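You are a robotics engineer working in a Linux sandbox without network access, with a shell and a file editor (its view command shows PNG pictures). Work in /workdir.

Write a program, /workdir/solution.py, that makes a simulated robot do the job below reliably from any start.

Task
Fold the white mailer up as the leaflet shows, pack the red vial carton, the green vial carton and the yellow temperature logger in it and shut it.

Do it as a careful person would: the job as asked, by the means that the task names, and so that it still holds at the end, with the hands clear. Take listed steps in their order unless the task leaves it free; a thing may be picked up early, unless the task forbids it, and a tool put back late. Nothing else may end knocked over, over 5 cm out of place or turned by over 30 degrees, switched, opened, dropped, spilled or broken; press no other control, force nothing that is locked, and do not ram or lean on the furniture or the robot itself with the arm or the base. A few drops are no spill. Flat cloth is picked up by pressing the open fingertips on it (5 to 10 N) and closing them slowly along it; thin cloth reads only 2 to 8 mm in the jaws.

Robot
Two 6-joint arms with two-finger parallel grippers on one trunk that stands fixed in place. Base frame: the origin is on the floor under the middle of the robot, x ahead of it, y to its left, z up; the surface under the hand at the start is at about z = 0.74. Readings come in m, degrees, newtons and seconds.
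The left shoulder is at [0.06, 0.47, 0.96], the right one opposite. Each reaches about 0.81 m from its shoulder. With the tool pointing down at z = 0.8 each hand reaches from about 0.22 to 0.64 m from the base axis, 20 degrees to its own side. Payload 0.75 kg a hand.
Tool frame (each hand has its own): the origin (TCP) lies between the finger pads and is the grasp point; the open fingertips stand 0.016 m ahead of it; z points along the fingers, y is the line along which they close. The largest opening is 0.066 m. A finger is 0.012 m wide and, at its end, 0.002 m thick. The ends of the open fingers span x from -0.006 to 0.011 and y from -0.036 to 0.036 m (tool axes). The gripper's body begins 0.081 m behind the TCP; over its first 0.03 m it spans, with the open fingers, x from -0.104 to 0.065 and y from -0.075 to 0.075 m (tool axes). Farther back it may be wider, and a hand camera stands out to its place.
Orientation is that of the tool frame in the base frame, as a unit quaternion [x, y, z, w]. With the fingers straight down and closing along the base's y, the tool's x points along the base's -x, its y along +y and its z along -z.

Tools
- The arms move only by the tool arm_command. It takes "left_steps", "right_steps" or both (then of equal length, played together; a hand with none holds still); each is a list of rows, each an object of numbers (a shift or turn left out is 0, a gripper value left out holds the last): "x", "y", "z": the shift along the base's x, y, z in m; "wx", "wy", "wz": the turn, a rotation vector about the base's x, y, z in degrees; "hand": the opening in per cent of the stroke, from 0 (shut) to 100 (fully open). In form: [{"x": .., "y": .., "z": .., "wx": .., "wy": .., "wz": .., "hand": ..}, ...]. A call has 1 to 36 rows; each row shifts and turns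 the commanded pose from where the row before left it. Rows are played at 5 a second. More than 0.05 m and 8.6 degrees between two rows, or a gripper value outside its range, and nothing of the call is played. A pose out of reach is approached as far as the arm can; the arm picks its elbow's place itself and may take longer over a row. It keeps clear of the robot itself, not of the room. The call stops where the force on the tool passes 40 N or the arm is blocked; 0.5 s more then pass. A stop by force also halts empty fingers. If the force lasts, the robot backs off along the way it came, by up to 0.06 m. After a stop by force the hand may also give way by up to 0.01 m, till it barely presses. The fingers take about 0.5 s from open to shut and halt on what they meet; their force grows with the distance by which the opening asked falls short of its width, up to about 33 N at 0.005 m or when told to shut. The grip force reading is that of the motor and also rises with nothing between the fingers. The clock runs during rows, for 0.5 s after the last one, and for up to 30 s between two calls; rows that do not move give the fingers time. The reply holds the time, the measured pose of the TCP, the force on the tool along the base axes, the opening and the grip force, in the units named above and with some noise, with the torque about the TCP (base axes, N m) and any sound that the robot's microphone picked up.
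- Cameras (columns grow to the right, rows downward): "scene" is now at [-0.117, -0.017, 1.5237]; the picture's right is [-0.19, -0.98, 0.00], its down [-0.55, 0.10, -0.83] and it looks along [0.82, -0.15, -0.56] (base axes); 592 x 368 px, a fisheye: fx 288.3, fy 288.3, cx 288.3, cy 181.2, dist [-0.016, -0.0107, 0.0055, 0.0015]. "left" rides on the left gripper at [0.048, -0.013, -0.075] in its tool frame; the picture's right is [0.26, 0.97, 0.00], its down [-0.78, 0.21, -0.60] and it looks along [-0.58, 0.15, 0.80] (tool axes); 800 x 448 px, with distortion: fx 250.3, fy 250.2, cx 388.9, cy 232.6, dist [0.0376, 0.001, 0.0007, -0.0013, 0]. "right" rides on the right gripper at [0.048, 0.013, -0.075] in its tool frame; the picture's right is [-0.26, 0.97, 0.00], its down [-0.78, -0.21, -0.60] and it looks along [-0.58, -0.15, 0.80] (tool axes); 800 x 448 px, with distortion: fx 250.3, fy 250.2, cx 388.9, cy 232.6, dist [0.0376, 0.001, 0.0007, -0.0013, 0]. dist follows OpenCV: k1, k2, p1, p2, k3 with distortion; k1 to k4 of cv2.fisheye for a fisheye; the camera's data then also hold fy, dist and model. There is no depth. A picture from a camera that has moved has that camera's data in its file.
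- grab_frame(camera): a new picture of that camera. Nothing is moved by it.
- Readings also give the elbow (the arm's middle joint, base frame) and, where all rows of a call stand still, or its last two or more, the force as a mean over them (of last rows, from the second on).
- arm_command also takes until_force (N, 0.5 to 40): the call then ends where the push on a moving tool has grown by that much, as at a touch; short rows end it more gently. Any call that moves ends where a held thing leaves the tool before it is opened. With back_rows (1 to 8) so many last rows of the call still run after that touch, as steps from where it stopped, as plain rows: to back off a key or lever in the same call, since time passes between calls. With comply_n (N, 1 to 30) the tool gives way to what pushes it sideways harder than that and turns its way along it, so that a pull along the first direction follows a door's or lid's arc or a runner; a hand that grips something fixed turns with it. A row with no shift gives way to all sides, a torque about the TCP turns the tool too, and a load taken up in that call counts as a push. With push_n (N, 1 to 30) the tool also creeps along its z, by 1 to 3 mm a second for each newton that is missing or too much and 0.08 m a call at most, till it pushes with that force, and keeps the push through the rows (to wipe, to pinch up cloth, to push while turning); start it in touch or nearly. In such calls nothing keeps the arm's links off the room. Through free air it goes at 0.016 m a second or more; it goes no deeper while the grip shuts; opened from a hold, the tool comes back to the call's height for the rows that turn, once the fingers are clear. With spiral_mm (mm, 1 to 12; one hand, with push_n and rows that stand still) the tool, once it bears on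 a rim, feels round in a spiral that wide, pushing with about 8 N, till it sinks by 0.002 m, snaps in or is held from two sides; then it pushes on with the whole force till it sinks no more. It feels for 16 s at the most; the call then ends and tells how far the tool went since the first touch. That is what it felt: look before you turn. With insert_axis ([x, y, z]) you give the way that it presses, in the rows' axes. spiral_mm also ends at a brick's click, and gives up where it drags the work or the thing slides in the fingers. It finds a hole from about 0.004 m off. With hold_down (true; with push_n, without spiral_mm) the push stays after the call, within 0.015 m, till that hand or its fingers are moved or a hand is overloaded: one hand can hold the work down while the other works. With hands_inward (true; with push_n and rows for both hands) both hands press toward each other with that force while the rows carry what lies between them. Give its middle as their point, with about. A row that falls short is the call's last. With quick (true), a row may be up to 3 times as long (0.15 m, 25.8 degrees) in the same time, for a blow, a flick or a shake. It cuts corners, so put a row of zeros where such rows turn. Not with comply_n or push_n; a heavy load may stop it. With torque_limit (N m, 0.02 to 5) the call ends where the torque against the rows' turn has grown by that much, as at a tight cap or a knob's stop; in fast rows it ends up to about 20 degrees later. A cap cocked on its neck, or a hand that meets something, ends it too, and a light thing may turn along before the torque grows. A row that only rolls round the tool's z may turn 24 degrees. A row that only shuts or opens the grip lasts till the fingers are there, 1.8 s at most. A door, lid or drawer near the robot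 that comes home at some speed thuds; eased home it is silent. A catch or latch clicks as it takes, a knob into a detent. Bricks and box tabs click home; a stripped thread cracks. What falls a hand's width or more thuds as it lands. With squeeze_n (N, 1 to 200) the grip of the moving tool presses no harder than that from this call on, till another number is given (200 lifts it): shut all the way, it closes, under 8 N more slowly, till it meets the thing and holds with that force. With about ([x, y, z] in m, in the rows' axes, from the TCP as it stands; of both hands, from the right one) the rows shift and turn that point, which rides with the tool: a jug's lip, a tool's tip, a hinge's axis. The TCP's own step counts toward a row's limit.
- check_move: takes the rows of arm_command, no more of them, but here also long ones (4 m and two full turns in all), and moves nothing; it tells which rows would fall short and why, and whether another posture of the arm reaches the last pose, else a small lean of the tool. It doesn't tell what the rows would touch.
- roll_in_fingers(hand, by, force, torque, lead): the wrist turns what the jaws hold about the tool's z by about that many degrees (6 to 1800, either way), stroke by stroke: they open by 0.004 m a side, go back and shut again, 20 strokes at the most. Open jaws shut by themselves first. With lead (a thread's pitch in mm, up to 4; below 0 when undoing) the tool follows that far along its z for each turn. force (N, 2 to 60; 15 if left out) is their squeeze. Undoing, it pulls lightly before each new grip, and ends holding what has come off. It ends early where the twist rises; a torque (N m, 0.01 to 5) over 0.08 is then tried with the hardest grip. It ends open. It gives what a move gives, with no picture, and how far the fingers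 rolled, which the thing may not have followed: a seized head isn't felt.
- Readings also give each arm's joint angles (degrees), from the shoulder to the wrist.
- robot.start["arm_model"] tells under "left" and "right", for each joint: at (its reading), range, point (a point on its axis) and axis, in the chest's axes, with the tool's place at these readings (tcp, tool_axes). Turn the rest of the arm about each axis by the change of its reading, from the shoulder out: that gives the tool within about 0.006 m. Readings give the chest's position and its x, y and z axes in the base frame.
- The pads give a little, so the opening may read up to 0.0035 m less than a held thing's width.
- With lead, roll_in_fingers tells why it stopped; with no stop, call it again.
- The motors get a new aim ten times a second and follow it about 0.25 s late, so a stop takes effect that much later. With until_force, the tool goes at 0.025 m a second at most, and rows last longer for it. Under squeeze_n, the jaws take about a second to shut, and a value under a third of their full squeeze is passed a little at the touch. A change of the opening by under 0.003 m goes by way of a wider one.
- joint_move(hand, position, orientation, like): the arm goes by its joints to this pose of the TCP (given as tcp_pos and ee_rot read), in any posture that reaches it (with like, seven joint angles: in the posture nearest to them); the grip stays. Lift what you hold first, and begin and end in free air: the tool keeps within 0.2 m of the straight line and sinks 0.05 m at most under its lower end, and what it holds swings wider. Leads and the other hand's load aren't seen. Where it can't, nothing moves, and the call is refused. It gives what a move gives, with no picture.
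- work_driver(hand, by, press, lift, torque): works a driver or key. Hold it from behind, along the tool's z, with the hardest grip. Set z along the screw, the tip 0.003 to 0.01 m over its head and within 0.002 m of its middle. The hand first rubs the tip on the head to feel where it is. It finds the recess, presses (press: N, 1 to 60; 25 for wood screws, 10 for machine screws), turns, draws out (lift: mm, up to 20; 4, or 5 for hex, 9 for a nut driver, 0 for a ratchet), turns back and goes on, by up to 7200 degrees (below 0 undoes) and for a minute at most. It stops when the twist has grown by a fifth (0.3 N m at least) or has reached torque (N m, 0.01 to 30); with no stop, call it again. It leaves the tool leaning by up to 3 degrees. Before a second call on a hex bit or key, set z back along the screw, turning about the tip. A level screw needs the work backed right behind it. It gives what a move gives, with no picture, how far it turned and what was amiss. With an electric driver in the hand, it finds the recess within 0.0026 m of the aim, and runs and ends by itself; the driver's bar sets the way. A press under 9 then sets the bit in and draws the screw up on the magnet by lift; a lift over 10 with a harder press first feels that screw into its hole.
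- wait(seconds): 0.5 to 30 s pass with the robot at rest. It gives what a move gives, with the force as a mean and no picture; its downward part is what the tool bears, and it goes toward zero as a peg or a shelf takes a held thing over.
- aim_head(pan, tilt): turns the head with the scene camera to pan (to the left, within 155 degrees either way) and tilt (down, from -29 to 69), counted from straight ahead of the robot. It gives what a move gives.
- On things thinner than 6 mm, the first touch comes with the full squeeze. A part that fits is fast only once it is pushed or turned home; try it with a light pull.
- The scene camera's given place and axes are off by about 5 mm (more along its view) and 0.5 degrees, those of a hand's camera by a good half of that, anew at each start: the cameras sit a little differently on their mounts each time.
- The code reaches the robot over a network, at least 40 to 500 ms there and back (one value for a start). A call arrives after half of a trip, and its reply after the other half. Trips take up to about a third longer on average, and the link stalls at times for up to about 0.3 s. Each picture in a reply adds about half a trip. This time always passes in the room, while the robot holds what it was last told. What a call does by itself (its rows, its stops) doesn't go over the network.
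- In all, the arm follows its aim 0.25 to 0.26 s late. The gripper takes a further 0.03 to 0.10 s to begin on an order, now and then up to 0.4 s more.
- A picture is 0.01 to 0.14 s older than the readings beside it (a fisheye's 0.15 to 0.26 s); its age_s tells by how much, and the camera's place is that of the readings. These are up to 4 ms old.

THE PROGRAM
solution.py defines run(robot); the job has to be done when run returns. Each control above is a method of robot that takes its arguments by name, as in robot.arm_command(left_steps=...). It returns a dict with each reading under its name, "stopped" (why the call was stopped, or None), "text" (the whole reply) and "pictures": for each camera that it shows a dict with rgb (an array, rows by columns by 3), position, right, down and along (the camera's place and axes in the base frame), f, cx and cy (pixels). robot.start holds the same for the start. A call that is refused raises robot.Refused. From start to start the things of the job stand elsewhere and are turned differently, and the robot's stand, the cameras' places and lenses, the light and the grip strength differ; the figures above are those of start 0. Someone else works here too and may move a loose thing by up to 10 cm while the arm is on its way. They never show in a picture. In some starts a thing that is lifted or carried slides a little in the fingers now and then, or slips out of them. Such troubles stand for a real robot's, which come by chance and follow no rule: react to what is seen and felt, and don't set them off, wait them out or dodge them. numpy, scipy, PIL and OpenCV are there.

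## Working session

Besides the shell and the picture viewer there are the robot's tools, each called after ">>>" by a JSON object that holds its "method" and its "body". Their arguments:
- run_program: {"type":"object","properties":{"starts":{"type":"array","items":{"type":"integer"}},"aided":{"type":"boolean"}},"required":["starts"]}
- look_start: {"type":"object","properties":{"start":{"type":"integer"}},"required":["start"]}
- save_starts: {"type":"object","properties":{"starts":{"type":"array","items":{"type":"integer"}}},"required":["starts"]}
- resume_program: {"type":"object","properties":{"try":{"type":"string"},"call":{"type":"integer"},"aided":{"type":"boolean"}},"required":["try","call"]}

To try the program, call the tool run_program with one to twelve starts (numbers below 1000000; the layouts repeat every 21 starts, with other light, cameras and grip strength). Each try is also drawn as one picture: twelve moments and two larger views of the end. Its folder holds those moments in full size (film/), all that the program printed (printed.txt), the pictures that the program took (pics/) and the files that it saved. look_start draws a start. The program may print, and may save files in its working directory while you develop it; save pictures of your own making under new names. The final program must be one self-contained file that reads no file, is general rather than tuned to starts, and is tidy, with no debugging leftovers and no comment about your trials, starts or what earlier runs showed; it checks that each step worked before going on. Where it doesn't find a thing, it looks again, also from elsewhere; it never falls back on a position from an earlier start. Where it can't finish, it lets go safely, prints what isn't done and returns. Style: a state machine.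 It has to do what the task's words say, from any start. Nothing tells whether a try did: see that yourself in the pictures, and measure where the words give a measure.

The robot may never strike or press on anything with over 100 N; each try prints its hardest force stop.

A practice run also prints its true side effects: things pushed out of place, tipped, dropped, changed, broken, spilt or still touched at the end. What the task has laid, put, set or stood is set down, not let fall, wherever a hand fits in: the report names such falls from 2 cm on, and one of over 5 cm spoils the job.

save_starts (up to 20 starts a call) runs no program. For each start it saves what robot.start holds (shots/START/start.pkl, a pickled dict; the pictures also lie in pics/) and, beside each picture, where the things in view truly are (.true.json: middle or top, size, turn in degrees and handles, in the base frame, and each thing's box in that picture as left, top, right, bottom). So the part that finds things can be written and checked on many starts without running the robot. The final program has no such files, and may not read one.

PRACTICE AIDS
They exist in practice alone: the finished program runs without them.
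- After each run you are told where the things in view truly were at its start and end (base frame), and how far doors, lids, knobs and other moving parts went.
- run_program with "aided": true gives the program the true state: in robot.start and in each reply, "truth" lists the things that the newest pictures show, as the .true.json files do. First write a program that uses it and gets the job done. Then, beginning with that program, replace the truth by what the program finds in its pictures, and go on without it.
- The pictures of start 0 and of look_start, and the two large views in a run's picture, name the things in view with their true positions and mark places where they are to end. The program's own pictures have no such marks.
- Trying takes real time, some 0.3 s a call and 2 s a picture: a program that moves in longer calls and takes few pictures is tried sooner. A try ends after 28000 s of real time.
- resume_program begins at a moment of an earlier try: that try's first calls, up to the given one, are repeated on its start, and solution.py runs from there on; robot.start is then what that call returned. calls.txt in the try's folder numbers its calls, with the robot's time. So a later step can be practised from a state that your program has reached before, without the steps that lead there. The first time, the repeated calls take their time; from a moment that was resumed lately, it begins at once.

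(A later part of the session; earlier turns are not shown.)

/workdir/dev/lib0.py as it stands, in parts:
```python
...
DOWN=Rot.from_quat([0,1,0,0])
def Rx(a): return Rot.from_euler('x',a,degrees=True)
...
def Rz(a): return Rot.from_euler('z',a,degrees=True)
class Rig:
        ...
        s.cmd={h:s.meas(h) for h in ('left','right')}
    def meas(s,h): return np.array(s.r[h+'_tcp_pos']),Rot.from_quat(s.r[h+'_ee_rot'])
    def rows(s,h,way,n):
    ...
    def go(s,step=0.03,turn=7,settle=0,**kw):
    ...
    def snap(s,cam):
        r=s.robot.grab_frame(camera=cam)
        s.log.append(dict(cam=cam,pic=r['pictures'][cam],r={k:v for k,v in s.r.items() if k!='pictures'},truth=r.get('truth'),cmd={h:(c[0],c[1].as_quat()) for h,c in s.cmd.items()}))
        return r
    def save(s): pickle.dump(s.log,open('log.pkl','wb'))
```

View /workdir/v/a.png

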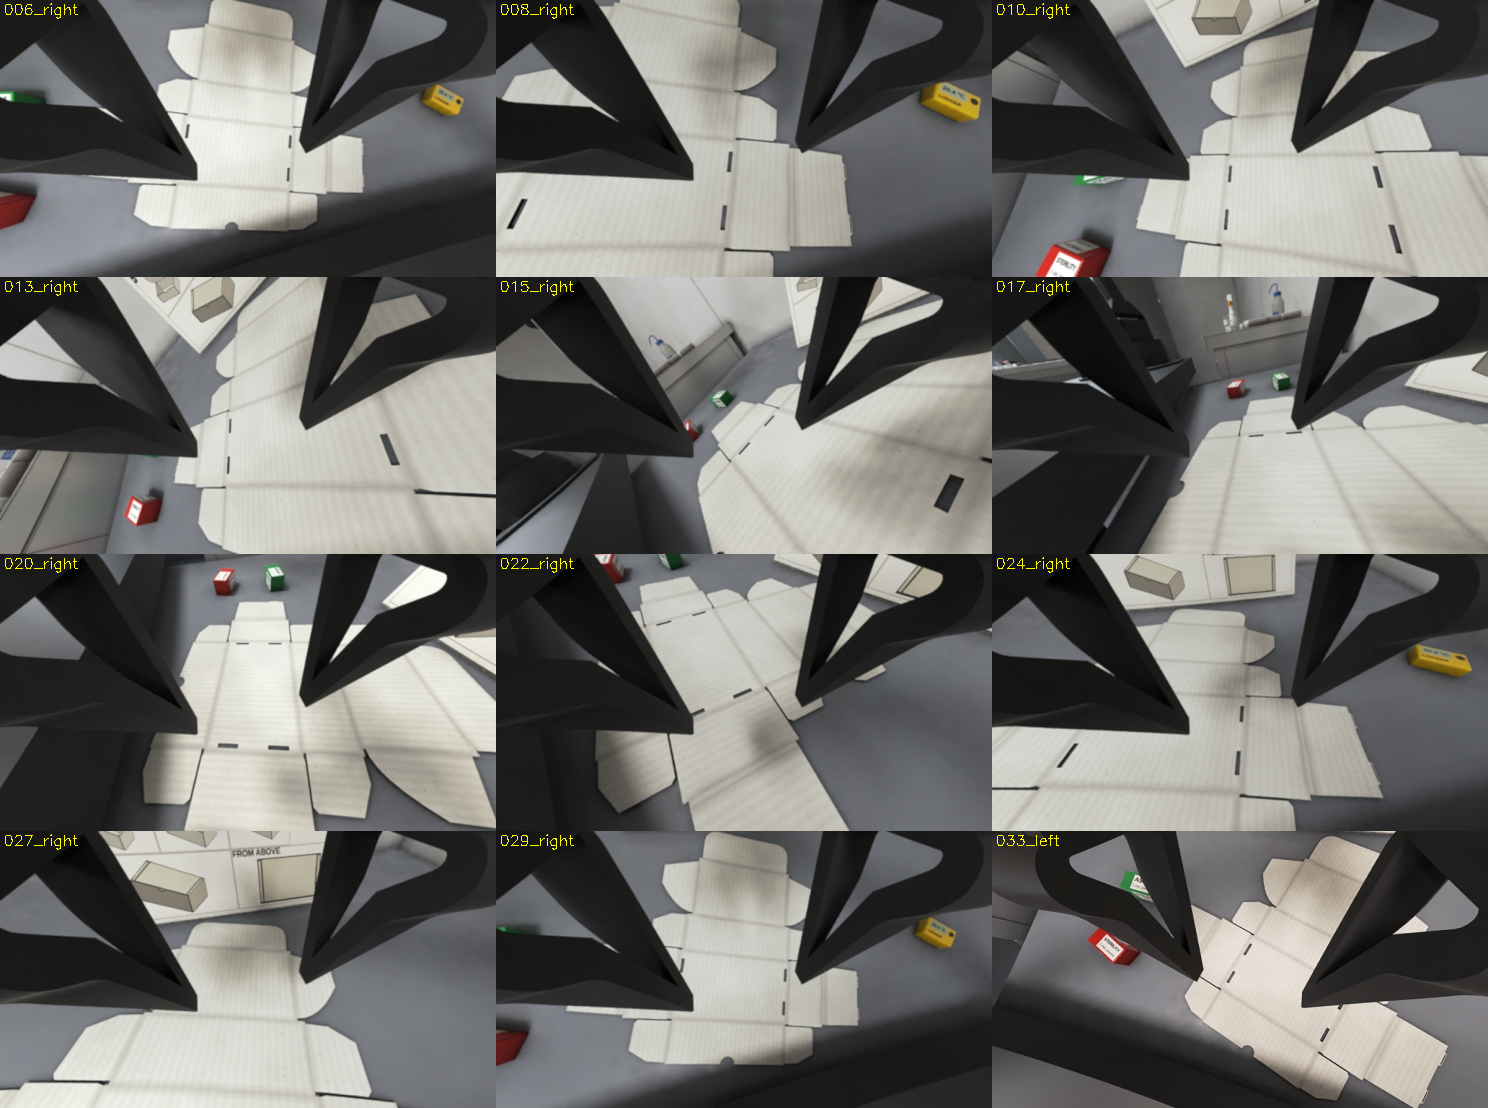

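```bash
cd /workdir; cat > tools/vis0.py <<'E'
import numpy as np,cv2,pickle
from scipy.spatial.transform import Rotation as Rot
np.set_printoptions(suppress=True,precision=4,linewidth=200)
def proj_cam(pic,X):
    z=np.maximum(X[...,2],1e-4); x=X[...,0]/z; y=X[...,1]/z; k=pic['dist']
    if pic['model']=='fisheye':
        r=np.hypot(x,y)+1e-12; t=np.arctan(r); s=t*(1+k[0]*t**2+k[1]*t**4+k[2]*t**6+k[3]*t**8)/r
        xd,yd=x*s,y*s
    else:
        r2=np.minimum(x*x+y*y,20); s=1+k[0]*r2+k[1]*r2**2+k[4]*r2**3
        xd=x*s+2*k[2]*x*y+k[3]*(r2+2*x*x); yd=y*s+k[2]*(r2+2*y*y)+2*k[3]*x*y
    return np.stack([pic['f']*xd+pic['cx'],pic['fy']*yd+pic['cy']],-1)
def campose(pic):
    R=np.array([pic['right'],pic['down'],pic['along']]).T
    return np.array(pic['position']),Rot.from_matrix(R).as_matrix()
def proj(pic,P,pose=None):
    p,R=pose or campose(pic)
    return proj_cam(pic,(P-p)@R)
E
cat > tools/rect.py <<'E'
import sys; sys.path.insert(0,'tools')
from vis0 import *
L=pickle.load(open('runs/005_start0/log.pkl','rb'))
c=np.array([0.323,-0.0278,0.743]); Rm=Rot.from_euler('z',-16,degrees=True).as_matrix()
u=np.arange(0.30,-0.14,-0.0008); v=np.arange(0.25,-0.25,-0.0008)
U,V=np.meshgrid(u,v,indexing='ij'); P=np.stack([U,V,0*U],-1)@Rm.T+c
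ims=[]
for i in (0,1,6,11):
    pic=L[i]['pic']; m=proj(pic,P).astype(np.float32)
    im=cv2.remap(pic['rgb'],m[...,0],m[...,1],cv2.INTER_LINEAR)
    for a,b in [((-.054,-.093),(.054,.093)),((-.054,-.225),(.054,.225)),((-.117,-.09),(.2215,.09))]:
        f=lambda q:(int((0.25-q[1])/0.0008),int((0.30-q[0])/0.0008))
        cv2.rectangle(im,f(a),f(b),(255,0,0),1)
    ims.append(im)
cv2.imwrite('v/a.png',np.vstack([np.hstack(ims[:2]),np.hstack(ims[2:])])[...,::-1])
print([t for t in L[0]['truth']][:3], len(L[0]['truth']))
E
python3 tools/rect.py
```

```text
[{'name': 'white mailer', 'centre': [0.323, -0.028, 0.741], 'size': [0.186, 0.108, 0.003], 'yaw': -106.0, 'tilt': 0, 'foot_top_z': [0.74, 0.743]}, {'name': 'red vial carton', 'centre': [0.319, 0.277, 0.756], 'size': [0.064, 0.032, 0.032], 'yaw': -115.0, 'tilt': 0, 'foot_top_z': [0.74, 0.772]}, {'name': 'white mailer inside', 'top': [0.327, -0.029, 0.743], 'size': [0.142, 0.081], 'yaw': -106.0}] 16
```

View /workdir/v/a.png

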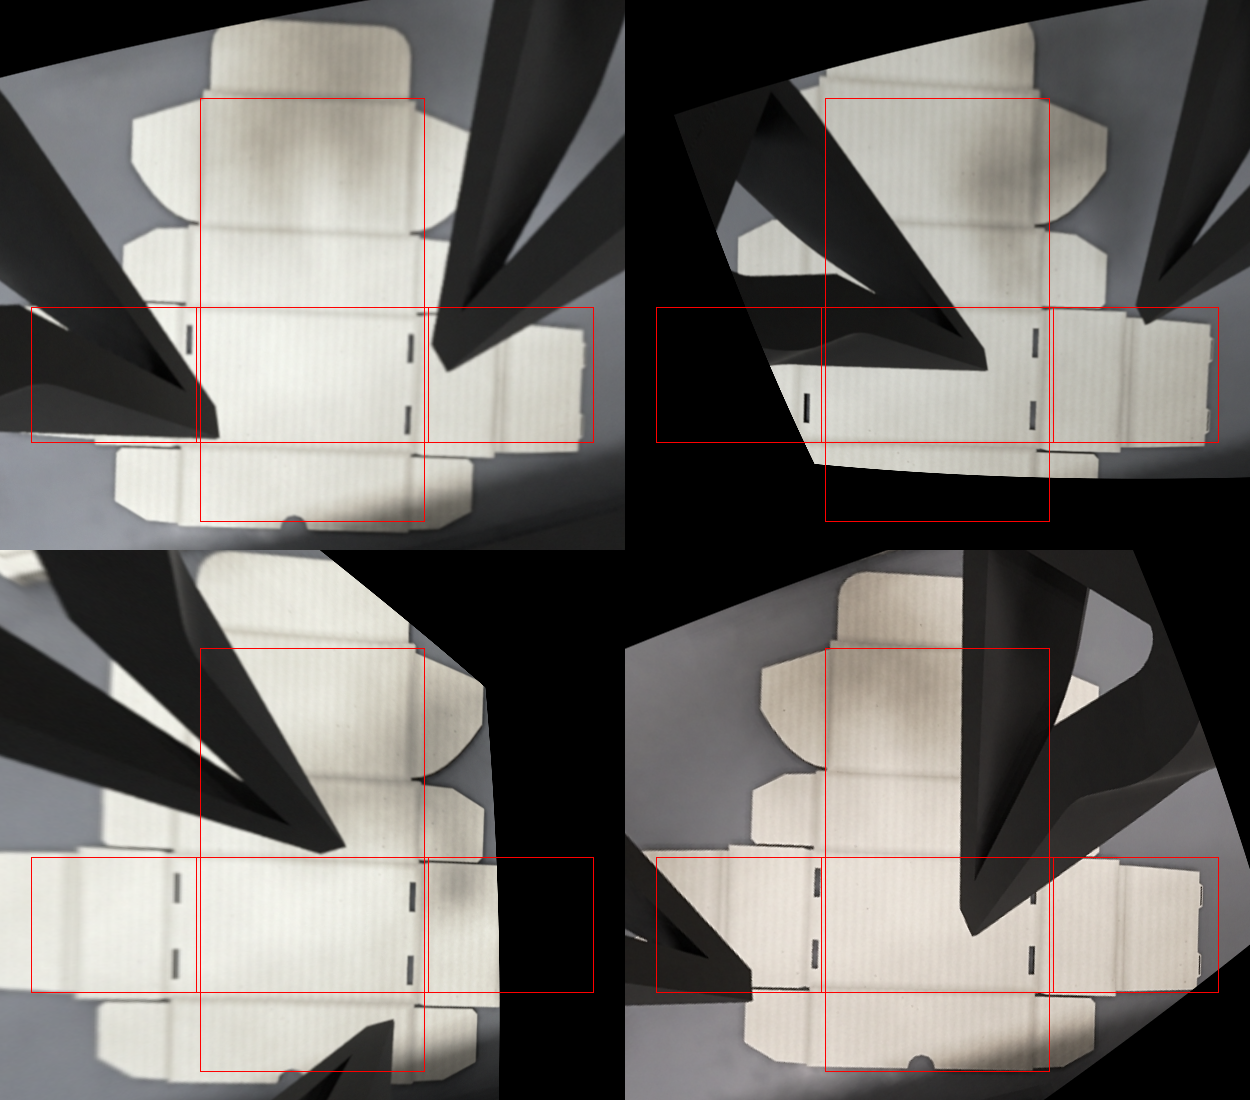

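```bash
cd /workdir; cat >> tools/vis0.py <<'E'
from scipy.ndimage import map_coordinates, gaussian_filter
def outline():
    half=[(277.5,0),(277.5,60),(275,70),(268,77),(257,80),(224,80),None,(216,86),(198,138),(168,138),(150,128),(135,113),(124,98),None,(115,93),(115,112),(100,139),(62,139),None,(55,141),(55,154),None,(50,165),(50,224),(40,224),None,(14,224),(0,224)]
    low=[(0,224),(-14,224),None,(-40,224),(-50,224),(-50,165),None,(-55,154),(-55,141),None,(-62,139),(-100,139),(-115,112),(-115,93),None,(-117,88),(-117,13)]
    segs=[]
    for L in (half,low):
        for a,b in zip(L,L[1:]):
            if a and b: segs.append((a,b))
    for s in (1,-1):
        q=[(s*27.5-11.5,84),(s*27.5+11.5,84),(s*27.5+11.5,89),(s*27.5-11.5,89)][::-1]
        segs+=[(q[i],q[(i+1)%4]) for i in range(4)]
    P=[];T=[]
    for a,b in segs:
        a=np.array(a,float);b=np.array(b,float);n=max(1,int(np.linalg.norm(b-a)/4))
        for t in (np.arange(n)+.5)/n:
            p=a+(b-a)*t; d=(b-a)/np.linalg.norm(b-a); nn=np.array([d[1],-d[0]])
            P+=[p,p*[1,-1]];T+=[nn,nn*[1,-1]]
    P=np.c_[np.array(P)/1000,np.zeros(len(P))];N=np.c_[T,np.zeros(len(P))]
    return P,N
def fit(pic,P,N,pose,radii=(30,20,12,8,5,3,3)):
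    g=pic['rgb'].astype(float).min(2); g=gaussian_filter(g,0.8); H,W=g.shape
    p,R=pose
    T=np.cross(N,[0,0,1])
    for rad in radii:
        X=(P-p)@R; q=proj_cam(pic,X); t=proj(pic,P+T*1e-3,(p,R))-q; t/=np.linalg.norm(t,axis=1)[:,None]+1e-9
        n=np.c_[t[:,1],-t[:,0]]; n*=np.sign(((proj(pic,P+N*1e-3,(p,R))-q)*n).sum(1))[:,None]
        s=np.arange(-rad-3,rad+3.1,0.5); S=q[:,None]+n[:,None]*s[None,:,None]
        I=map_coordinates(g,[S[...,1],S[...,0]],order=1,mode='nearest')
        G=I[:,:-4]-I[:,4:]; sc=s[2:-2]
        out=np.c_[I[:,8:],np.repeat(I[:,-1:],4,1)]
        G=np.where(out>48,G,0)
        k=np.clip(np.argmax(G,1),1,G.shape[1]-2); i=np.arange(len(k))
        den=G[i,k-1]-2*G[i,k]+G[i,k+1]; off=sc[k]+np.clip(0.25*(G[i,k-1]-G[i,k+1])/np.where(den<-1e-6,den,-1e9),-.5,.5)
        ok=(G[i,k]>15)&(X[:,2]>0.02)&(q[:,0]>4)&(q[:,0]<W-5)&(q[:,1]>4)&(q[:,1]<H-5)&(abs(off)<rad)
        tgt=q+n*off[:,None]
        for it in range(5):
            def res(d): 
                return ((proj(pic,P[ok],(p+d[:3],Rot.from_rotvec(d[3:]).as_matrix()@R))-tgt[ok])*n[ok]).sum(1)
            r=res(np.zeros(6)); J=np.stack([(res(np.eye(6)[j]*1e-5)-r)/1e-5 for j in range(6)],1)
            w=1/(1+(r/(rad*0.2+0.1))**2)
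            d=-np.linalg.solve(J.T@(J*w[:,None])+np.diag([1e4]*3+[3e2]*3)*rad/3,J.T@(w*r))
            p=p+d[:3];R=Rot.from_rotvec(d[3:]).as_matrix()@R
    return (p,R),ok.sum(),np.median(abs(r))
E
cat > tools/rect.py <<'E'
import sys; sys.path.insert(0,'tools')
from vis0 import *
L=pickle.load(open('runs/005_start0/log.pkl','rb'))
c=np.array([0.323,-0.0278,0.743]); Rm=Rot.from_euler('z',-16.1,degrees=True).as_matrix()
P,N=outline(); Pw=P@Rm.T+c; Nw=N@Rm.T
res=0.00035
u=np.arange(0.29,-0.13,-res); v=np.arange(0.24,-0.24,-res)
U,V=np.meshgrid(u,v,indexing='ij'); G=np.stack([U,V,0*U],-1)@Rm.T+c
acc=np.zeros(U.shape);ws=acc+1e-9
for l in L[:-1]:
    pic=l['pic']; p0,R0=campose(pic)
    (p,R),n,e=fit(pic,Pw,Nw,(p0,R0))
    h=l['cam']; tp=np.array(l['r'][h+'_tcp_pos']); dR=R@R0.T
    print(h,n,round(e,2),'cam',(p-p0)*1e3,'tcp',np.round((p+dR@(tp-p0)-tp)*1e3,1),np.round(Rot.from_matrix(dR).as_rotvec(degrees=True),2),'tool',np.round(Rot.from_quat(l['r'][h+'_ee_rot']).inv().apply(Rot.from_matrix(dR).as_rotvec(degrees=True)),2))
    if e>0.5: continue
    m=proj(pic,G,(p,R)).astype(np.float32); g=pic['rgb'].min(2).astype(np.float32)
    im=cv2.remap(g,m[...,0],m[...,1],cv2.INTER_LINEAR)
    ok=cv2.remap(cv2.erode((cv2.morphologyEx(g,cv2.MORPH_CLOSE,np.ones((15,15)))>50).astype(np.float32),np.ones((9,9))),m[...,0],m[...,1],cv2.INTER_LINEAR)
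    X=(G-p)@R; w=ok*(X[...,2]>0.02)*(p[2]-0.743)**2/np.linalg.norm(X,axis=2)**8
    acc+=w*im;ws+=w
im=np.repeat(((acc+acc[:,::-1])/(ws+ws[:,::-1]))[...,None],3,2).astype(np.uint8)
for k in range(-120,290,10): im[int((0.29-k/1000)/res),:700:4]=(255,0,0) if k%50 else (0,0,255)
for k in range(0,240,10): im[::4,int((0.24-k/1000)/res)]=(255,0,0) if k%50 else (0,0,255)
for q in P:
    if q[1]<0: cv2.circle(im,(int((0.24-q[1])/res),int((0.29-q[0])/res)),1,(0,0,255),-1)
cv2.imwrite('v/a.png',im)
E
python3 tools/rect.py
```

```text
right 262 0.59 cam [ 0.9665 -7.5744 -5.5161] tcp [ 1.2 -8.8 -5.3] [-0.91  0.14  2.16] tool [ 1.85  0.15 -1.43]
right 160 0.55 cam [ 3.6046 -5.9838 -4.8505] tcp [ 2.6 -7.3 -4.8] [-1.17  0.9   1.6 ] tool [ 1.68  0.87 -1.08]
right 203 0.51 cam [ 5.3414 -6.1595 -8.3964] tcp [ 3.8 -6.1 -9. ] [-1.03  0.57  2.58] tool [ 1.41  1.4  -2.03]
right 195 0.44 cam [ 3.9146 -1.4503 -7.6792] tcp [ 1.5  1.5 -7.7] [0.4  0.3  3.11] tool [-0.36  2.21 -2.21]
right 176 0.23 cam [ 5.8002  1.3616 -6.4847] tcp [ 1.9  3.7 -6.4] [0.35 0.5  2.97] tool [-1.8   1.41 -1.98]
right 149 0.27 cam [ 6.7033  1.3008 -4.434 ] tcp [ 2.3  0.8 -6.2] [-1.21  0.75  2.82] tool [-2.03  1.31 -2.05]
right 212 0.27 cam [10.5717 -1.362  -4.707 ] tcp [ 7.2 -3.7 -6.6] [-1.99  1.24  2.07] tool [-1.25  2.05 -2.  ]
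right 201 0.46 cam [ 8.91   -3.2346 -6.3728] tcp [ 6.5 -4.3 -7.8] [-1.56  0.96  1.87] tool [-0.02  1.88 -1.83]
right 200 0.59 cam [ 7.7044 -7.2633 -5.9673] tcp [ 7.  -8.6 -6.2] [-1.85  0.79  1.35] tool [ 1.84  0.79 -1.35]
right 115 0.5 cam [ 7.3984 -4.4216 -5.9236] tcp [ 5.9 -6.3 -6.5] [-2.16  1.34  1.24] tool [ 2.15  1.34 -1.25]
right 269 0.56 cam [ 1.0647 -7.5436 -5.5873] tcp [ 1.3 -8.9 -5.4] [-0.97  0.17  2.17] tool [ 1.92  0.15 -1.42]
left 238 0.48 cam [-5.7746 -0.8835 -1.5381] tcp [-6.3 -3.4 -1.9] [-1.71  0.16  1.76] tool [ 2.35  0.17 -0.69]
left 124 0.51 cam [-6.8636 -2.2745 -1.9409] tcp [-6.4 -4.2 -2.1] [-1.73 -0.66  2.28] tool [ 2.45 -0.6  -1.51]
left 213 0.42 cam [-4.4428 -4.1548 -1.0783] tcp [-3.8 -5.  -0.6] [-1.54  0.02  2.31] tool [ 1.9  -0.76 -1.88]
left 226 0.43 cam [-2.3299 -3.5117 -2.4121] tcp [-0.  -1.1 -2.1] [-0.15 -0.24  3.17] tool [ 0.21 -2.19 -2.3 ]
left 196 0.26 cam [-0.6824 -2.075  -4.3524] tcp [ 2.7 -0.4 -3.7] [-0.37 -0.3   2.69] tool [-1.06 -1.68 -1.88]
left 194 0.42 cam [-3.5999 -3.88   -1.7408] tcp [ 0.8 -4.  -0.2] [-0.98 -0.63  2.86] tool [-1.94 -1.07 -2.15]
left 257 0.37 cam [-6.4559 -3.5924 -4.0303] tcp [-4.1 -5.6 -2.3] [-1.82 -0.54  1.87] tool [-0.54 -1.87 -1.83]
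left 278 0.49 cam [-6.1639 -3.241  -3.5431] tcp [-4.2 -4.3 -2.2] [-1.71 -0.47  2.06] tool [ 0.48 -1.76 -2.01]
left 180 0.41 cam [-6.7563 -4.8104 -2.1061] tcp [-7.  -5.5 -2.4] [-1.9  -0.14  2.21] tool [ 1.89 -0.15 -2.21]
left 111 0.45 cam [-8.1762 -1.9008 -2.0489] tcp [-7.1 -3.4 -1.6] [-2.12 -1.03  1.51] tool [ 2.12 -1.03 -1.51]
left 237 0.48 cam [-5.5318 -0.9819 -1.271 ] tcp [-6.1 -3.6 -1.6] [-1.74  0.17  1.77] tool [ 2.38  0.19 -0.68]
```

View /workdir/v/a.png

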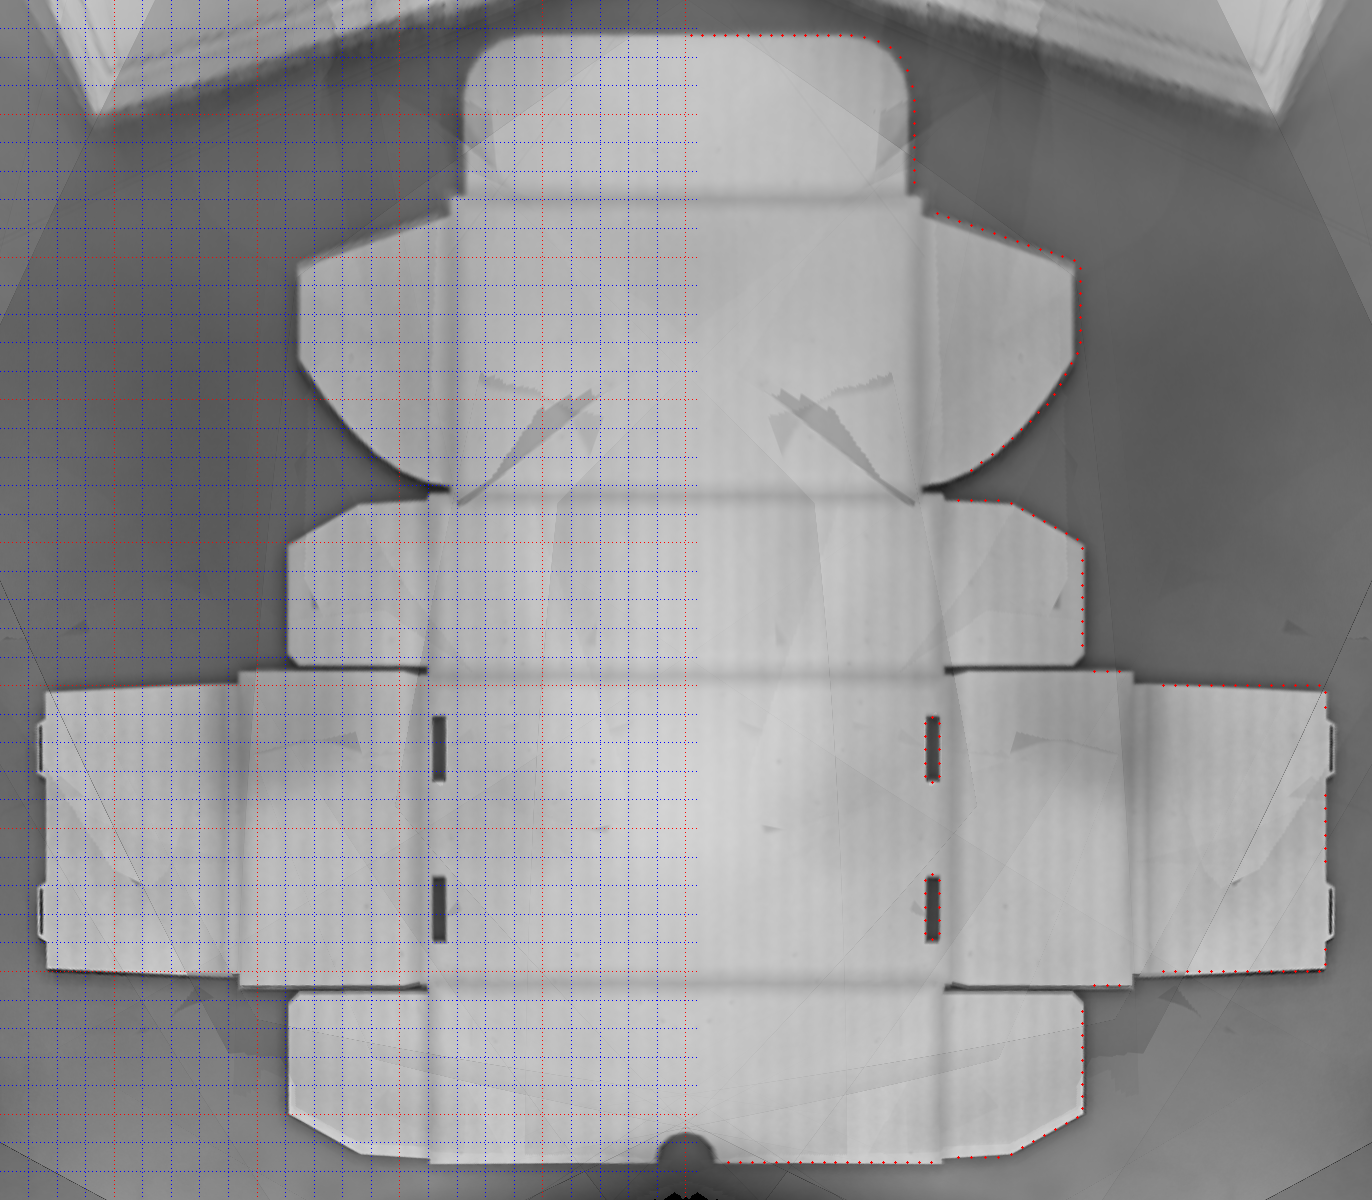

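```bash
cd /workdir; python3 - <<'E'
import re
s=open('tools/vis0.py').read()
a=s.index('    half=[');b=s.index('    segs=[]')
s=s[:a]+'''    half=[(277.5,0),(277.5,58),(275.5,67),(268,75),(258,77.5),(224,77.5),None,(214,85),(196,135.5),(164,135.5),(148,124),(135,111),(125,98),None,(114.8,95),(113.5,114),(99.5,139),(62,139),None,(55,141),(55,154),None,(50.7,165),(48,224),(40,224),None,(14,224),(0,224)]
    low=[(0,224),(-14,224),None,(-40,224),(-48,224),(-50.7,165),None,(-55,154),(-55,141),None,(-62,139),(-99.5,139),(-113.5,114),(-114.8,95),None,(-117,88),(-117,13)]
'''+s[b:]
s=s.replace("""    for rad in radii:
""","""    P0=P
    for rad in radii:
        P=P0-np.outer(((p-P0)*N).sum(1)>0,[0,0,SIDE])
""").replace("def fit(","SIDE=0.003\ndef fit(")
open('tools/vis0.py','w').write(s)
E
cat > tools/cal.py <<'E'
import sys; sys.path.insert(0,'tools')
import vis0
from vis0 import *
L=pickle.load(open('runs/005_start0/log.pkl','rb'))
st=pickle.load(open('shots/0/start.pkl','rb'))
c=np.array([0.323,-0.0278,0.743]); Rm=Rot.from_euler('z',-16.1,degrees=True).as_matrix()
P,N=outline(); Pw=P@Rm.T+c; Nw=N@Rm.T
def axes(h,q):
    m=st['arm_model'][h]; R=np.eye(3);t=np.zeros(3);out=[]
    for j in (0,1,3,4,5,6):
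        a=np.array(m['axis'][j]);p=np.array(m['point'][j])+[0,0,.96]
        out.append((R@p+t,R@a))
        Rj=Rot.from_rotvec(a*np.radians(q[j]-m['at'][j])).as_matrix()
        t=t+R@(p-Rj@p);R=R@Rj
    return out,R@(np.array(m['tcp'])+[0,0,.96])+t
for side in (0,0.003):
  vis0.SIDE=side
  for h in ('right','left'):
    A=[];b=[];es=[]
    for l in L[:-1]:
        if l['cam']!=h: continue
        pic=l['pic']; p0,R0=campose(pic)
        (p,R),n,e=fit(pic,Pw,Nw,(p0,R0)); es.append(e)
        tp=np.array(l['r'][h+'_tcp_pos']); dR=R@R0.T; Rt=Rot.from_quat(l['r'][h+'_ee_rot']).as_matrix()
        ax,fk=axes(h,l['r'][h+'_joint angles'])
        if side==0: print(np.round((fk-tp)*1e3,1),end='')
        J=np.array([np.r_[np.cross(a,tp-q),a*0.1] for q,a in ax]).T
        C=np.block([[Rt,np.zeros((3,3))],[np.zeros((3,3)),Rt*0.1]])
        # gravity lever of each joint
        m=[(ax[2][0],0.8),(ax[3][0],0.6),(ax[5][0],1.2)]
        tau=np.array([sum(w*np.cross(x-q,[0,0,-9.8])@a for k,(x,w) in enumerate(m) if k>=j-2+(j>3)*0 or j<2) for j,(q,a) in enumerate(ax)])
        A.append(np.c_[J,C,(J*tau)[:,[1,2,4]]]); b.append(np.r_[p+dR@(tp-p0)-tp,Rot.from_matrix(dR).as_rotvec()*0.1])
    A=np.vstack(A);b=np.concatenate(b)
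    print(side,h,np.round(es,2))
    for k in (6,12,15):
        x=np.linalg.solve(A[:,:k].T@A[:,:k]+np.diag(([1e-4]*6+[0.03]*3+[3e-3]*3+[1e-3]*3)[:k]),A[:,:k].T@b); r=(b-A[:,:k]@x).reshape(-1,6)
        print(k,np.degrees(x[:6]).round(2),(x[6:9]*1e3).round(1),np.degrees(x[9:]).round(2),'rms mm',(r[:,:3].std(0)*1e3).round(2),'deg',np.degrees(r[:,3:].std(0)*10).round(2))
E
python3 tools/cal.py
```

```text
[ 0.1  0.  -0.1][ 0.5 -0.1  0.3][ 0.2 -0.5  0.1][-0.2 -0.2 -0. ][-0.1  0.1 -0.2][ 0.  -0.2 -0.3][ 0.2 -0.5 -0.1][-0.2  0.1  0. ][ 0.2  0.  -0.2][-0.   0.1 -0. ][-0.1  0.2 -0. ]0 right [0.31 0.27 0.23 0.27 0.18 0.16 0.26 0.24 0.27 0.21 0.3 ]
6 [-0.76  1.81 -1.76 -0.52  2.47 -2.19] [] [] rms mm [1.22 1.65 1.25] deg [0.19 0.26 0.1 ]
12 [-0.53  1.17 -1.28 -0.67  2.09 -1.82] [-1.3 -2.2  2.9] [-0.25  0.22 -0.06] rms mm [0.49 1.15 0.84] deg [0.18 0.21 0.1 ]
15 [-0.5   1.93 -1.05 -0.64  2.23 -1.81] [-1.5 -2.4  2.3] [-0.23  0.1  -0.05 -0.06 -0.09  0.05] rms mm [0.56 1.09 0.48] deg [0.19 0.16 0.08]
[-0.1 -0.1 -0.1][-0.  -0.1  0.1][-0.3 -0.2 -0.2][ 0.1  0.1 -0. ][-0.1  0.   0.1][ 0.2  0.1 -0.1][-0.1 -0.2 -0.6][-0.2  0.1 -0.1][-0.  -0.1 -0.2][0.5 0.2 0.1][ 0.2  0.3 -0.1]0 left [0.26 0.32 0.22 0.21 0.16 0.23 0.25 0.24 0.23 0.34 0.29]
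6 [ 0.29 -0.01  0.53  1.41 -1.4   1.15] [] [] rms mm [1.54 1.88 0.53] deg [0.26 0.2  0.14]
12 [ 0.39 -0.51  0.72  1.43 -1.61  1.25] [0.2 2.5 3.4] [-0.01 -0.24 -0.06] rms mm [0.7  1.18 0.72] deg [0.33 0.28 0.14]
15 [ 0.38 -0.98  0.36  1.38 -1.78  1.25] [0.3 2.1 3.7] [ 0.06 -0.16 -0.06  0.04  0.12 -0.59] rms mm [0.77 1.08 0.56] deg [0.38 0.21 0.12]
0.003 right [0.37 0.29 0.25 0.24 0.22 0.21 0.3  0.23 0.3  0.25 0.32]
6 [-0.76  1.79 -1.69 -0.51  2.45 -2.22] [] [] rms mm [1.22 1.56 1.26] deg [0.17 0.27 0.1 ]
12 [-0.55  1.12 -1.21 -0.66  2.09 -1.87] [-1.1 -2.1  3.2] [-0.26  0.15 -0.06] rms mm [0.5  1.1  0.84] deg [0.14 0.2  0.09]
15 [-0.53  1.86 -1.09 -0.64  2.22 -1.86] [-1.4 -2.3  2.7] [-0.24  0.04 -0.05 -0.06 -0.06  0.19] rms mm [0.54 1.05 0.5 ] deg [0.17 0.14 0.07]
0.003 left [0.3  0.36 0.24 0.28 0.2  0.26 0.18 0.25 0.26 0.23 0.28]
6 [ 0.3  -0.06  0.65  1.4  -1.49  1.17] [] [] rms mm [1.49 1.85 0.39] deg [0.2  0.2  0.12]
12 [ 0.37 -0.61  0.87  1.41 -1.7   1.25] [0.4 2.2 3.9] [ 0.01 -0.26 -0.06] rms mm [0.64 1.18 0.54] deg [0.26 0.29 0.14]
15 [ 0.35 -1.07  0.72  1.37 -1.83  1.24] [0.5 1.9 4.1] [ 0.06 -0.2  -0.06  0.04  0.06 -0.55] rms mm [0.69 1.12 0.35] deg [0.31 0.22 0.13]
```

```bash
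cd /workdir; cat > dev/kin.py <<'E'
import numpy as np
import cv2
from scipy.ndimage import gaussian_filter, map_coordinates
from scipy.spatial.transform import Rotation

SIDES = ('left', 'right')
JOINTS = [0, 1, 3, 4, 5, 6]          # the readings list a fixed joint too


# ---------------------------------------------------------------- geometry

def unit(v):
    v = np.asarray(v, float)
    return v / np.linalg.norm(v)


def cross(a, b):
    return np.array([a[1] * b[2] - a[2] * b[1], a[2] * b[0] - a[0] * b[2], a[0] * b[1] - a[1] * b[0]])


def rotm(w):
    """Rotation matrix of a rotation vector in radians."""
    return cv2.Rodrigues(np.asarray(w, float).reshape(3, 1))[0]


def rotv(R):
    return Rotation.from_matrix(R[:3, :3]).as_rotvec()


def frame(p=(0, 0, 0), R=None):
    T = np.eye(4)
    T[:3, 3] = p
    if R is not None:
        T[:3, :3] = R
    return T


def inv(T):
    return frame(-T[:3, :3].T @ T[:3, 3], T[:3, :3].T)


def apply(T, P):
    return np.asarray(P, float) @ T[:3, :3].T + T[:3, 3]


def turn(axis, degrees, point=(0, 0, 0)):
    """The motion that turns about an axis through a point."""
    R = rotm(unit(axis) * np.radians(degrees))
    return frame(point - R @ np.asarray(point, float), R)


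def shift(x, y, z):
    return frame((x, y, z))


def blend(A, B, t):
    R = rotm(t * rotv(B[:3, :3] @ A[:3, :3].T)) @ A[:3, :3]
    return frame(A[:3, 3] + t * (B[:3, 3] - A[:3, 3]), R)


def gap(A, B):
    """Distance (m) and angle (degrees) between two poses."""
    return np.linalg.norm(A[:3, 3] - B[:3, 3]), np.degrees(np.linalg.norm(rotv(A[:3, :3] @ B[:3, :3].T)))


class Chain:
    """Kinematics of one arm, from the model that the robot reports."""

    def __init__(self, model, chest):
        self.at = np.radians(np.array(model['at'])[JOINTS])
        self.limits = np.radians(np.array(model['range'])[JOINTS])
        self.points = apply(chest, np.array(model['point'])[JOINTS])
        self.axes = np.array([chest[:3, :3] @ unit(model['axis'][j]) for j in JOINTS])
        self.tool = chest @ frame(model['tcp'], Rotation.from_matrix(np.array(model['tool_axes']).T).as_matrix())

    def links(self, q):
        """Tool pose, and a point on each joint's axis with that axis."""
        R, t, points, axes = np.eye(3), np.zeros(3), [], []
        for p, a, d in zip(self.points, self.axes, q - self.at):
            points.append(R @ p + t)
            axes.append(R @ a)
            R = R @ rotm(a * d)
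            t = points[-1] - R @ p
        return frame(t, R) @ self.tool, np.array(points), np.array(axes)

    def fk(self, q):
        return self.links(q)[0]

    def jacobian(self, q):
        T, points, axes = self.links(q)
        return T, np.vstack([np.cross(axes, T[:3, 3] - points).T, axes.T])

    def ik(self, target, q):
        """Joint angles nearest to q for a tool pose, and what is left of the error (m)."""
        scale = np.array([1, 1, 1, 0.2, 0.2, 0.2])
        for _ in range(60):
            T, J = self.jacobian(q)
            e = np.r_[target[:3, 3] - T[:3, 3], rotv(target[:3, :3] @ T[:3, :3].T)] * scale
            if np.linalg.norm(e) < 2e-5:
                break
            J = J * scale[:, None]
            d = np.linalg.solve(J.T @ J + (1e-6 + 0.01 * e @ e) * np.eye(6), J.T @ e)
            q = np.clip(q + d / max(1, np.abs(d).max() / 0.4), *self.limits.T)
        return q, np.linalg.norm(e)
E
cat > tools/fric.py <<'E'
import sys,pickle; sys.path.insert(0,'dev')
from kin import *
np.set_printoptions(suppress=True,precision=2,linewidth=200)
L=pickle.load(open('runs/005_start0/log.pkl','rb'));st=pickle.load(open('shots/0/start.pkl','rb'))
for h in ('right',):
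    ch=Chain(st['arm_model'][h],frame(st['chest position'])); last=ch.at
    for l in L[:-1]:
        if l['cam']!=h: continue
        q=np.radians(np.array(l['r'][h+'_joint angles'])[JOINTS]); p,qt=l['cmd'][h]
        qc,e=ch.ik(frame(p,Rotation.from_quat(qt).as_matrix()),q)
        T,J=ch.jacobian(q); tau=J.T@np.r_[l['r'][h+'_wrist_force'],l['r'][h+'_ft_torque']]
        print(np.degrees(qc-last).round(0),np.degrees(qc-q),tau); last=qc
E
python3 tools/fric.py
cat > dev/e2.py <<'E'
def run(robot):
    g=Rig(robot)
    robot.aim_head(pan=0,tilt=35)
    # right hand looks at left hand
    g.go(left=([0.33,0.10,0.95],DOWN,100),right=([0.30,-0.13,0.92],Rx(50)*Rz(90)*DOWN))
    for a,hand in ((0,100),(-90,100),(-90,0),(0,0),(-45,0)):
        g.go(left=([0.33,0.08,0.93],Rz(a)*DOWN,hand),settle=3)
        g.snap('right'); g.snap('scene')
    g.save()
E
cat dev/lib0.py dev/e2.py > solution.py
```

```text
[ -1.  41. -47.  25.  24.   4.] [-0.12  2.18 -3.88  0.36  2.06  0.73] [ 2.04  2.62  4.55 -0.23  3.99 -0.  ]
[ -5. -22.  52. -10. -34. -15.] [-0.03 -0.82 -0.78 -0.19  0.13 -0.23] [-0.45  0.02 -3.96  0.41 -2.78  0.03]
[  4.   5. -15.   8. -12.  -1.] [ 0.27  1.09 -1.81  0.07  0.54 -0.07] [ 0.76  0.87  4.03 -0.45  3.16 -0.02]
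[  0. -18.  46.  43. -39. -46.] [ 0.14 -0.75 -0.9  -1.6   0.49  1.13] [-1.36  1.4  -2.22  0.21 -1.21 -0.06]
[  0.  -0.  -0.  -0.  -0. -45.] [ 0.25 -0.75 -0.9  -1.27 -0.62  1.11] [ 0.63  1.42  0.41 -0.13 -0.25 -0.07]
[  3.   1.  -6. -29.   4. -15.] [ 0.85 -0.08 -0.29 -1.21 -1.84  0.85] [ 0.12  1.21  2.76 -0.27  0.95  0.09]
[  4.   3. -12. -36.  28.  32.] [ 0.94  0.67 -0.43 -1.72 -0.9   1.71] [-0.29  0.73  3.78 -0.06  2.1   0.04]
[-4. -4. 12.  0. -8. 26.] [ 0.53 -0.89 -0.04 -1.6  -0.72  1.99] [-0.11  0.25 -3.27 -0.16 -1.99 -0.1 ]
[ 6.  2. -9.  0.  6. 66.] [ 0.16  1.18 -1.34  0.14  0.59  0.1 ] [-0.66  0.73  3.59 -0.19  1.88  0.01]
[-12.  18. -32.  -0.  14. -12.] [-0.21  1.07 -1.54  0.03  0.81 -0.26] [-0.08  1.52  4.57 -0.13  2.97  0.01]
[  3.  14. -36.  25.  39.   9.] [ 0.18  1.08 -1.69  0.46  0.86  0.13] [ 1.16  2.45  4.39 -0.46  4.1  -0.01]
```

>>> {"method": "run_program", "body": {"starts": [0], "aided": true}}

```text
start 0: the program ran to its end; ended at 20 s after 17 calls; force stops 0; side effects: none; picture: runs/006_start0/film.png
truly, at the start (base frame, m): white mailer middle [0.323, -0.028, 0.741], turned -106.0 degrees; red vial carton middle [0.319, 0.277, 0.756], turned -115.0 degrees; white mailer inside top [0.327, -0.029, 0.743], turned -106.0 degrees; green vial carton middle [0.436, 0.258, 0.756], turned -93.0 degrees; yellow temperature logger middle [0.35, -0.436, 0.749], turned -130.0 degrees; white mailer left wall top middle [0.367, 0.126, 0.741], turned to 0.0 degrees (shut 90.0, open 0.0); white mailer left outer wall middle [0.358, 0.092, 0.741], turned to -0.0 degrees (shut 90.0, open 0.0); white mailer left front ear middle [0.274, 0.105, 0.741], turned to -0.0 degrees (shut 90.0, open 0.0); white mailer left inner wall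 middle [0.377, 0.159, 0.741], turned to 0.0 degrees (shut 90.0, open 0.0); white mailer right back ear middle [0.372, -0.16, 0.741], turned to 0.0 degrees (shut 90.0, open 0.0); white mailer right outer wall middle [0.288, -0.148, 0.741], turned to -0.0 degrees (shut 90.0, open 0.0); white mailer right wall top middle [0.278, -0.181, 0.741], turned to 0.0 degrees (shut 90.0, open 0.0); white mailer left back ear middle [0.435, 0.058, 0.741], turned to 0.0 degrees (shut 90.0, open 0.0); white mailer right inner wall middle [0.269, -0.214, 0.741], turned to 0.0 degrees (shut 90.0, open 0.0); white mailer back wall middle [0.405, -0.051, 0.741], turned to -0.0 degrees (shut 90.0, open 0.0); white mailer front wall middle [0.241, -0.004, 0.741], turned to 0.0 degrees (shut 90.0, open 0.0)
truly, at the end (base frame, m): white mailer middle [0.323, -0.028, 0.741], turned -106.0 degrees; red vial carton middle [0.319, 0.277, 0.756], turned -115.0 degrees; white mailer inside top [0.327, -0.029, 0.743], turned -106.0 degrees; green vial carton middle [0.436, 0.258, 0.756], turned -93.0 degrees; yellow temperature logger middle [0.35, -0.436, 0.749], turned -130.0 degrees; white mailer right outer wall middle [0.288, -0.148, 0.741], turned to -0.0 degrees (shut 90.0, open 0.0); white mailer left outer wall middle [0.358, 0.092, 0.741], turned to -0.0 degrees (shut 90.0, open 0.0); white mailer right wall top middle [0.278, -0.181, 0.741], turned to 0.0 degrees (shut 90.0, open 0.0); white mailer left front ear middle [0.274, 0.105, 0.741], turned to -0.0 degrees (shut 90.0, open 0.0); white mailer left wall top middle [0.367, 0.126, 0.741], turned to 0.0 degrees (shut 90.0, open 0.0); white mailer right back ear middle [0.372, -0.16, 0.741], turned to 0.0 degrees (shut 90.0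, open 0.0); white mailer right front ear middle [0.21, -0.113, 0.741], turned to -0.0 degrees (shut 90.0, open 0.0); white mailer right inner wall middle [0.269, -0.214, 0.741], turned to 0.0 degrees (shut 90.0, open 0.0); white mailer left inner wall middle [0.377, 0.159, 0.741], turned to 0.0 degrees (shut 90.0, open 0.0); white mailer left back ear middle [0.435, 0.058, 0.741], turned to 0.0 degrees (shut 90.0, open 0.0); white mailer front wall middle [0.241, -0.004, 0.741], turned to 0.0 degrees (shut 90.0, open 0.0)
truly, parts that move: white mailer left wall top turns from 90 (shut) to 0 (open) degrees: 0 at the start, 0 to 0 on the way, 0 at the end; white mailer left outer wall turns from 90 (shut) to 0 (open) degrees: -0 at the start, -0 to -0 on the way, -0 at the end; white mailer left front ear turns from 90 (shut) to 0 (open) degrees: -0 at the start, -0 to -0 on the way, -0 at the end; white mailer left inner wall turns from 90 (shut) to 0 (open) degrees: 0 at the start, 0 to 0 on the way, 0 at the end; white mailer right back ear turns from 90 (shut) to 0 (open) degrees: 0 at the start, 0 to 0 on the way, 0 at the end; white mailer right outer wall turns from 90 (shut) to 0 (open) degrees: -0 at the start, -0 to -0 on the way, -0 at the end; white mailer right wall top turns from 90 (shut) to 0 (open) degrees: 0 at the start, 0 to 0 on the way, 0 at the end; white mailer left back ear turns from 90 (shut) to 0 (open) degrees: 0 at the start, 0 to 0 on the way, 0 at the end
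```

```bash
cd /workdir; cat > tools/grip.py <<'E'
import sys; sys.path.insert(0,'tools')
from vis0 import *
L=pickle.load(open('runs/006_start0/log.pkl','rb'))
ims=[]
for i in (0,2,4,6):
    l=L[i];pic=l['pic']; tp=np.array(l['r']['left_tcp_pos']);Rt=Rot.from_quat(l['r']['left_ee_rot']).as_matrix()
    res=0.0005; a=np.arange(-.12,.12,res); z=np.arange(-.2,.04,res); Z,A=np.meshgrid(z,a,indexing='ij')
    G=np.stack([A,0*A,Z] if i in (0,6) else [0*A,A,Z],-1)@Rt.T+tp
    m=proj(pic,G).astype(np.float32); im=cv2.remap(pic['rgb'],m[...,0],m[...,1],cv2.INTER_CUBIC)
    im=(255*(im/255.)**0.5).astype(np.uint8)
    im[::20,::3]=(255,0,0); im[::3,::20]=(255,0,0); im[400,:]=(0,255,0); im[:,240]=(0,255,0)
    ims.append(im); print(Rt.T@(pic['position']-tp))
cv2.imwrite('v/a.png',np.vstack([np.hstack(ims[:2]),np.hstack(ims[2:])])[...,::-1])
E
python3 tools/grip.py
```

```text
[ 0.0396 -0.3028 -0.0045]
[-0.3003 -0.0442 -0.0048]
[-0.3004 -0.0428 -0.0039]
[ 0.043  -0.3011 -0.0109]
```

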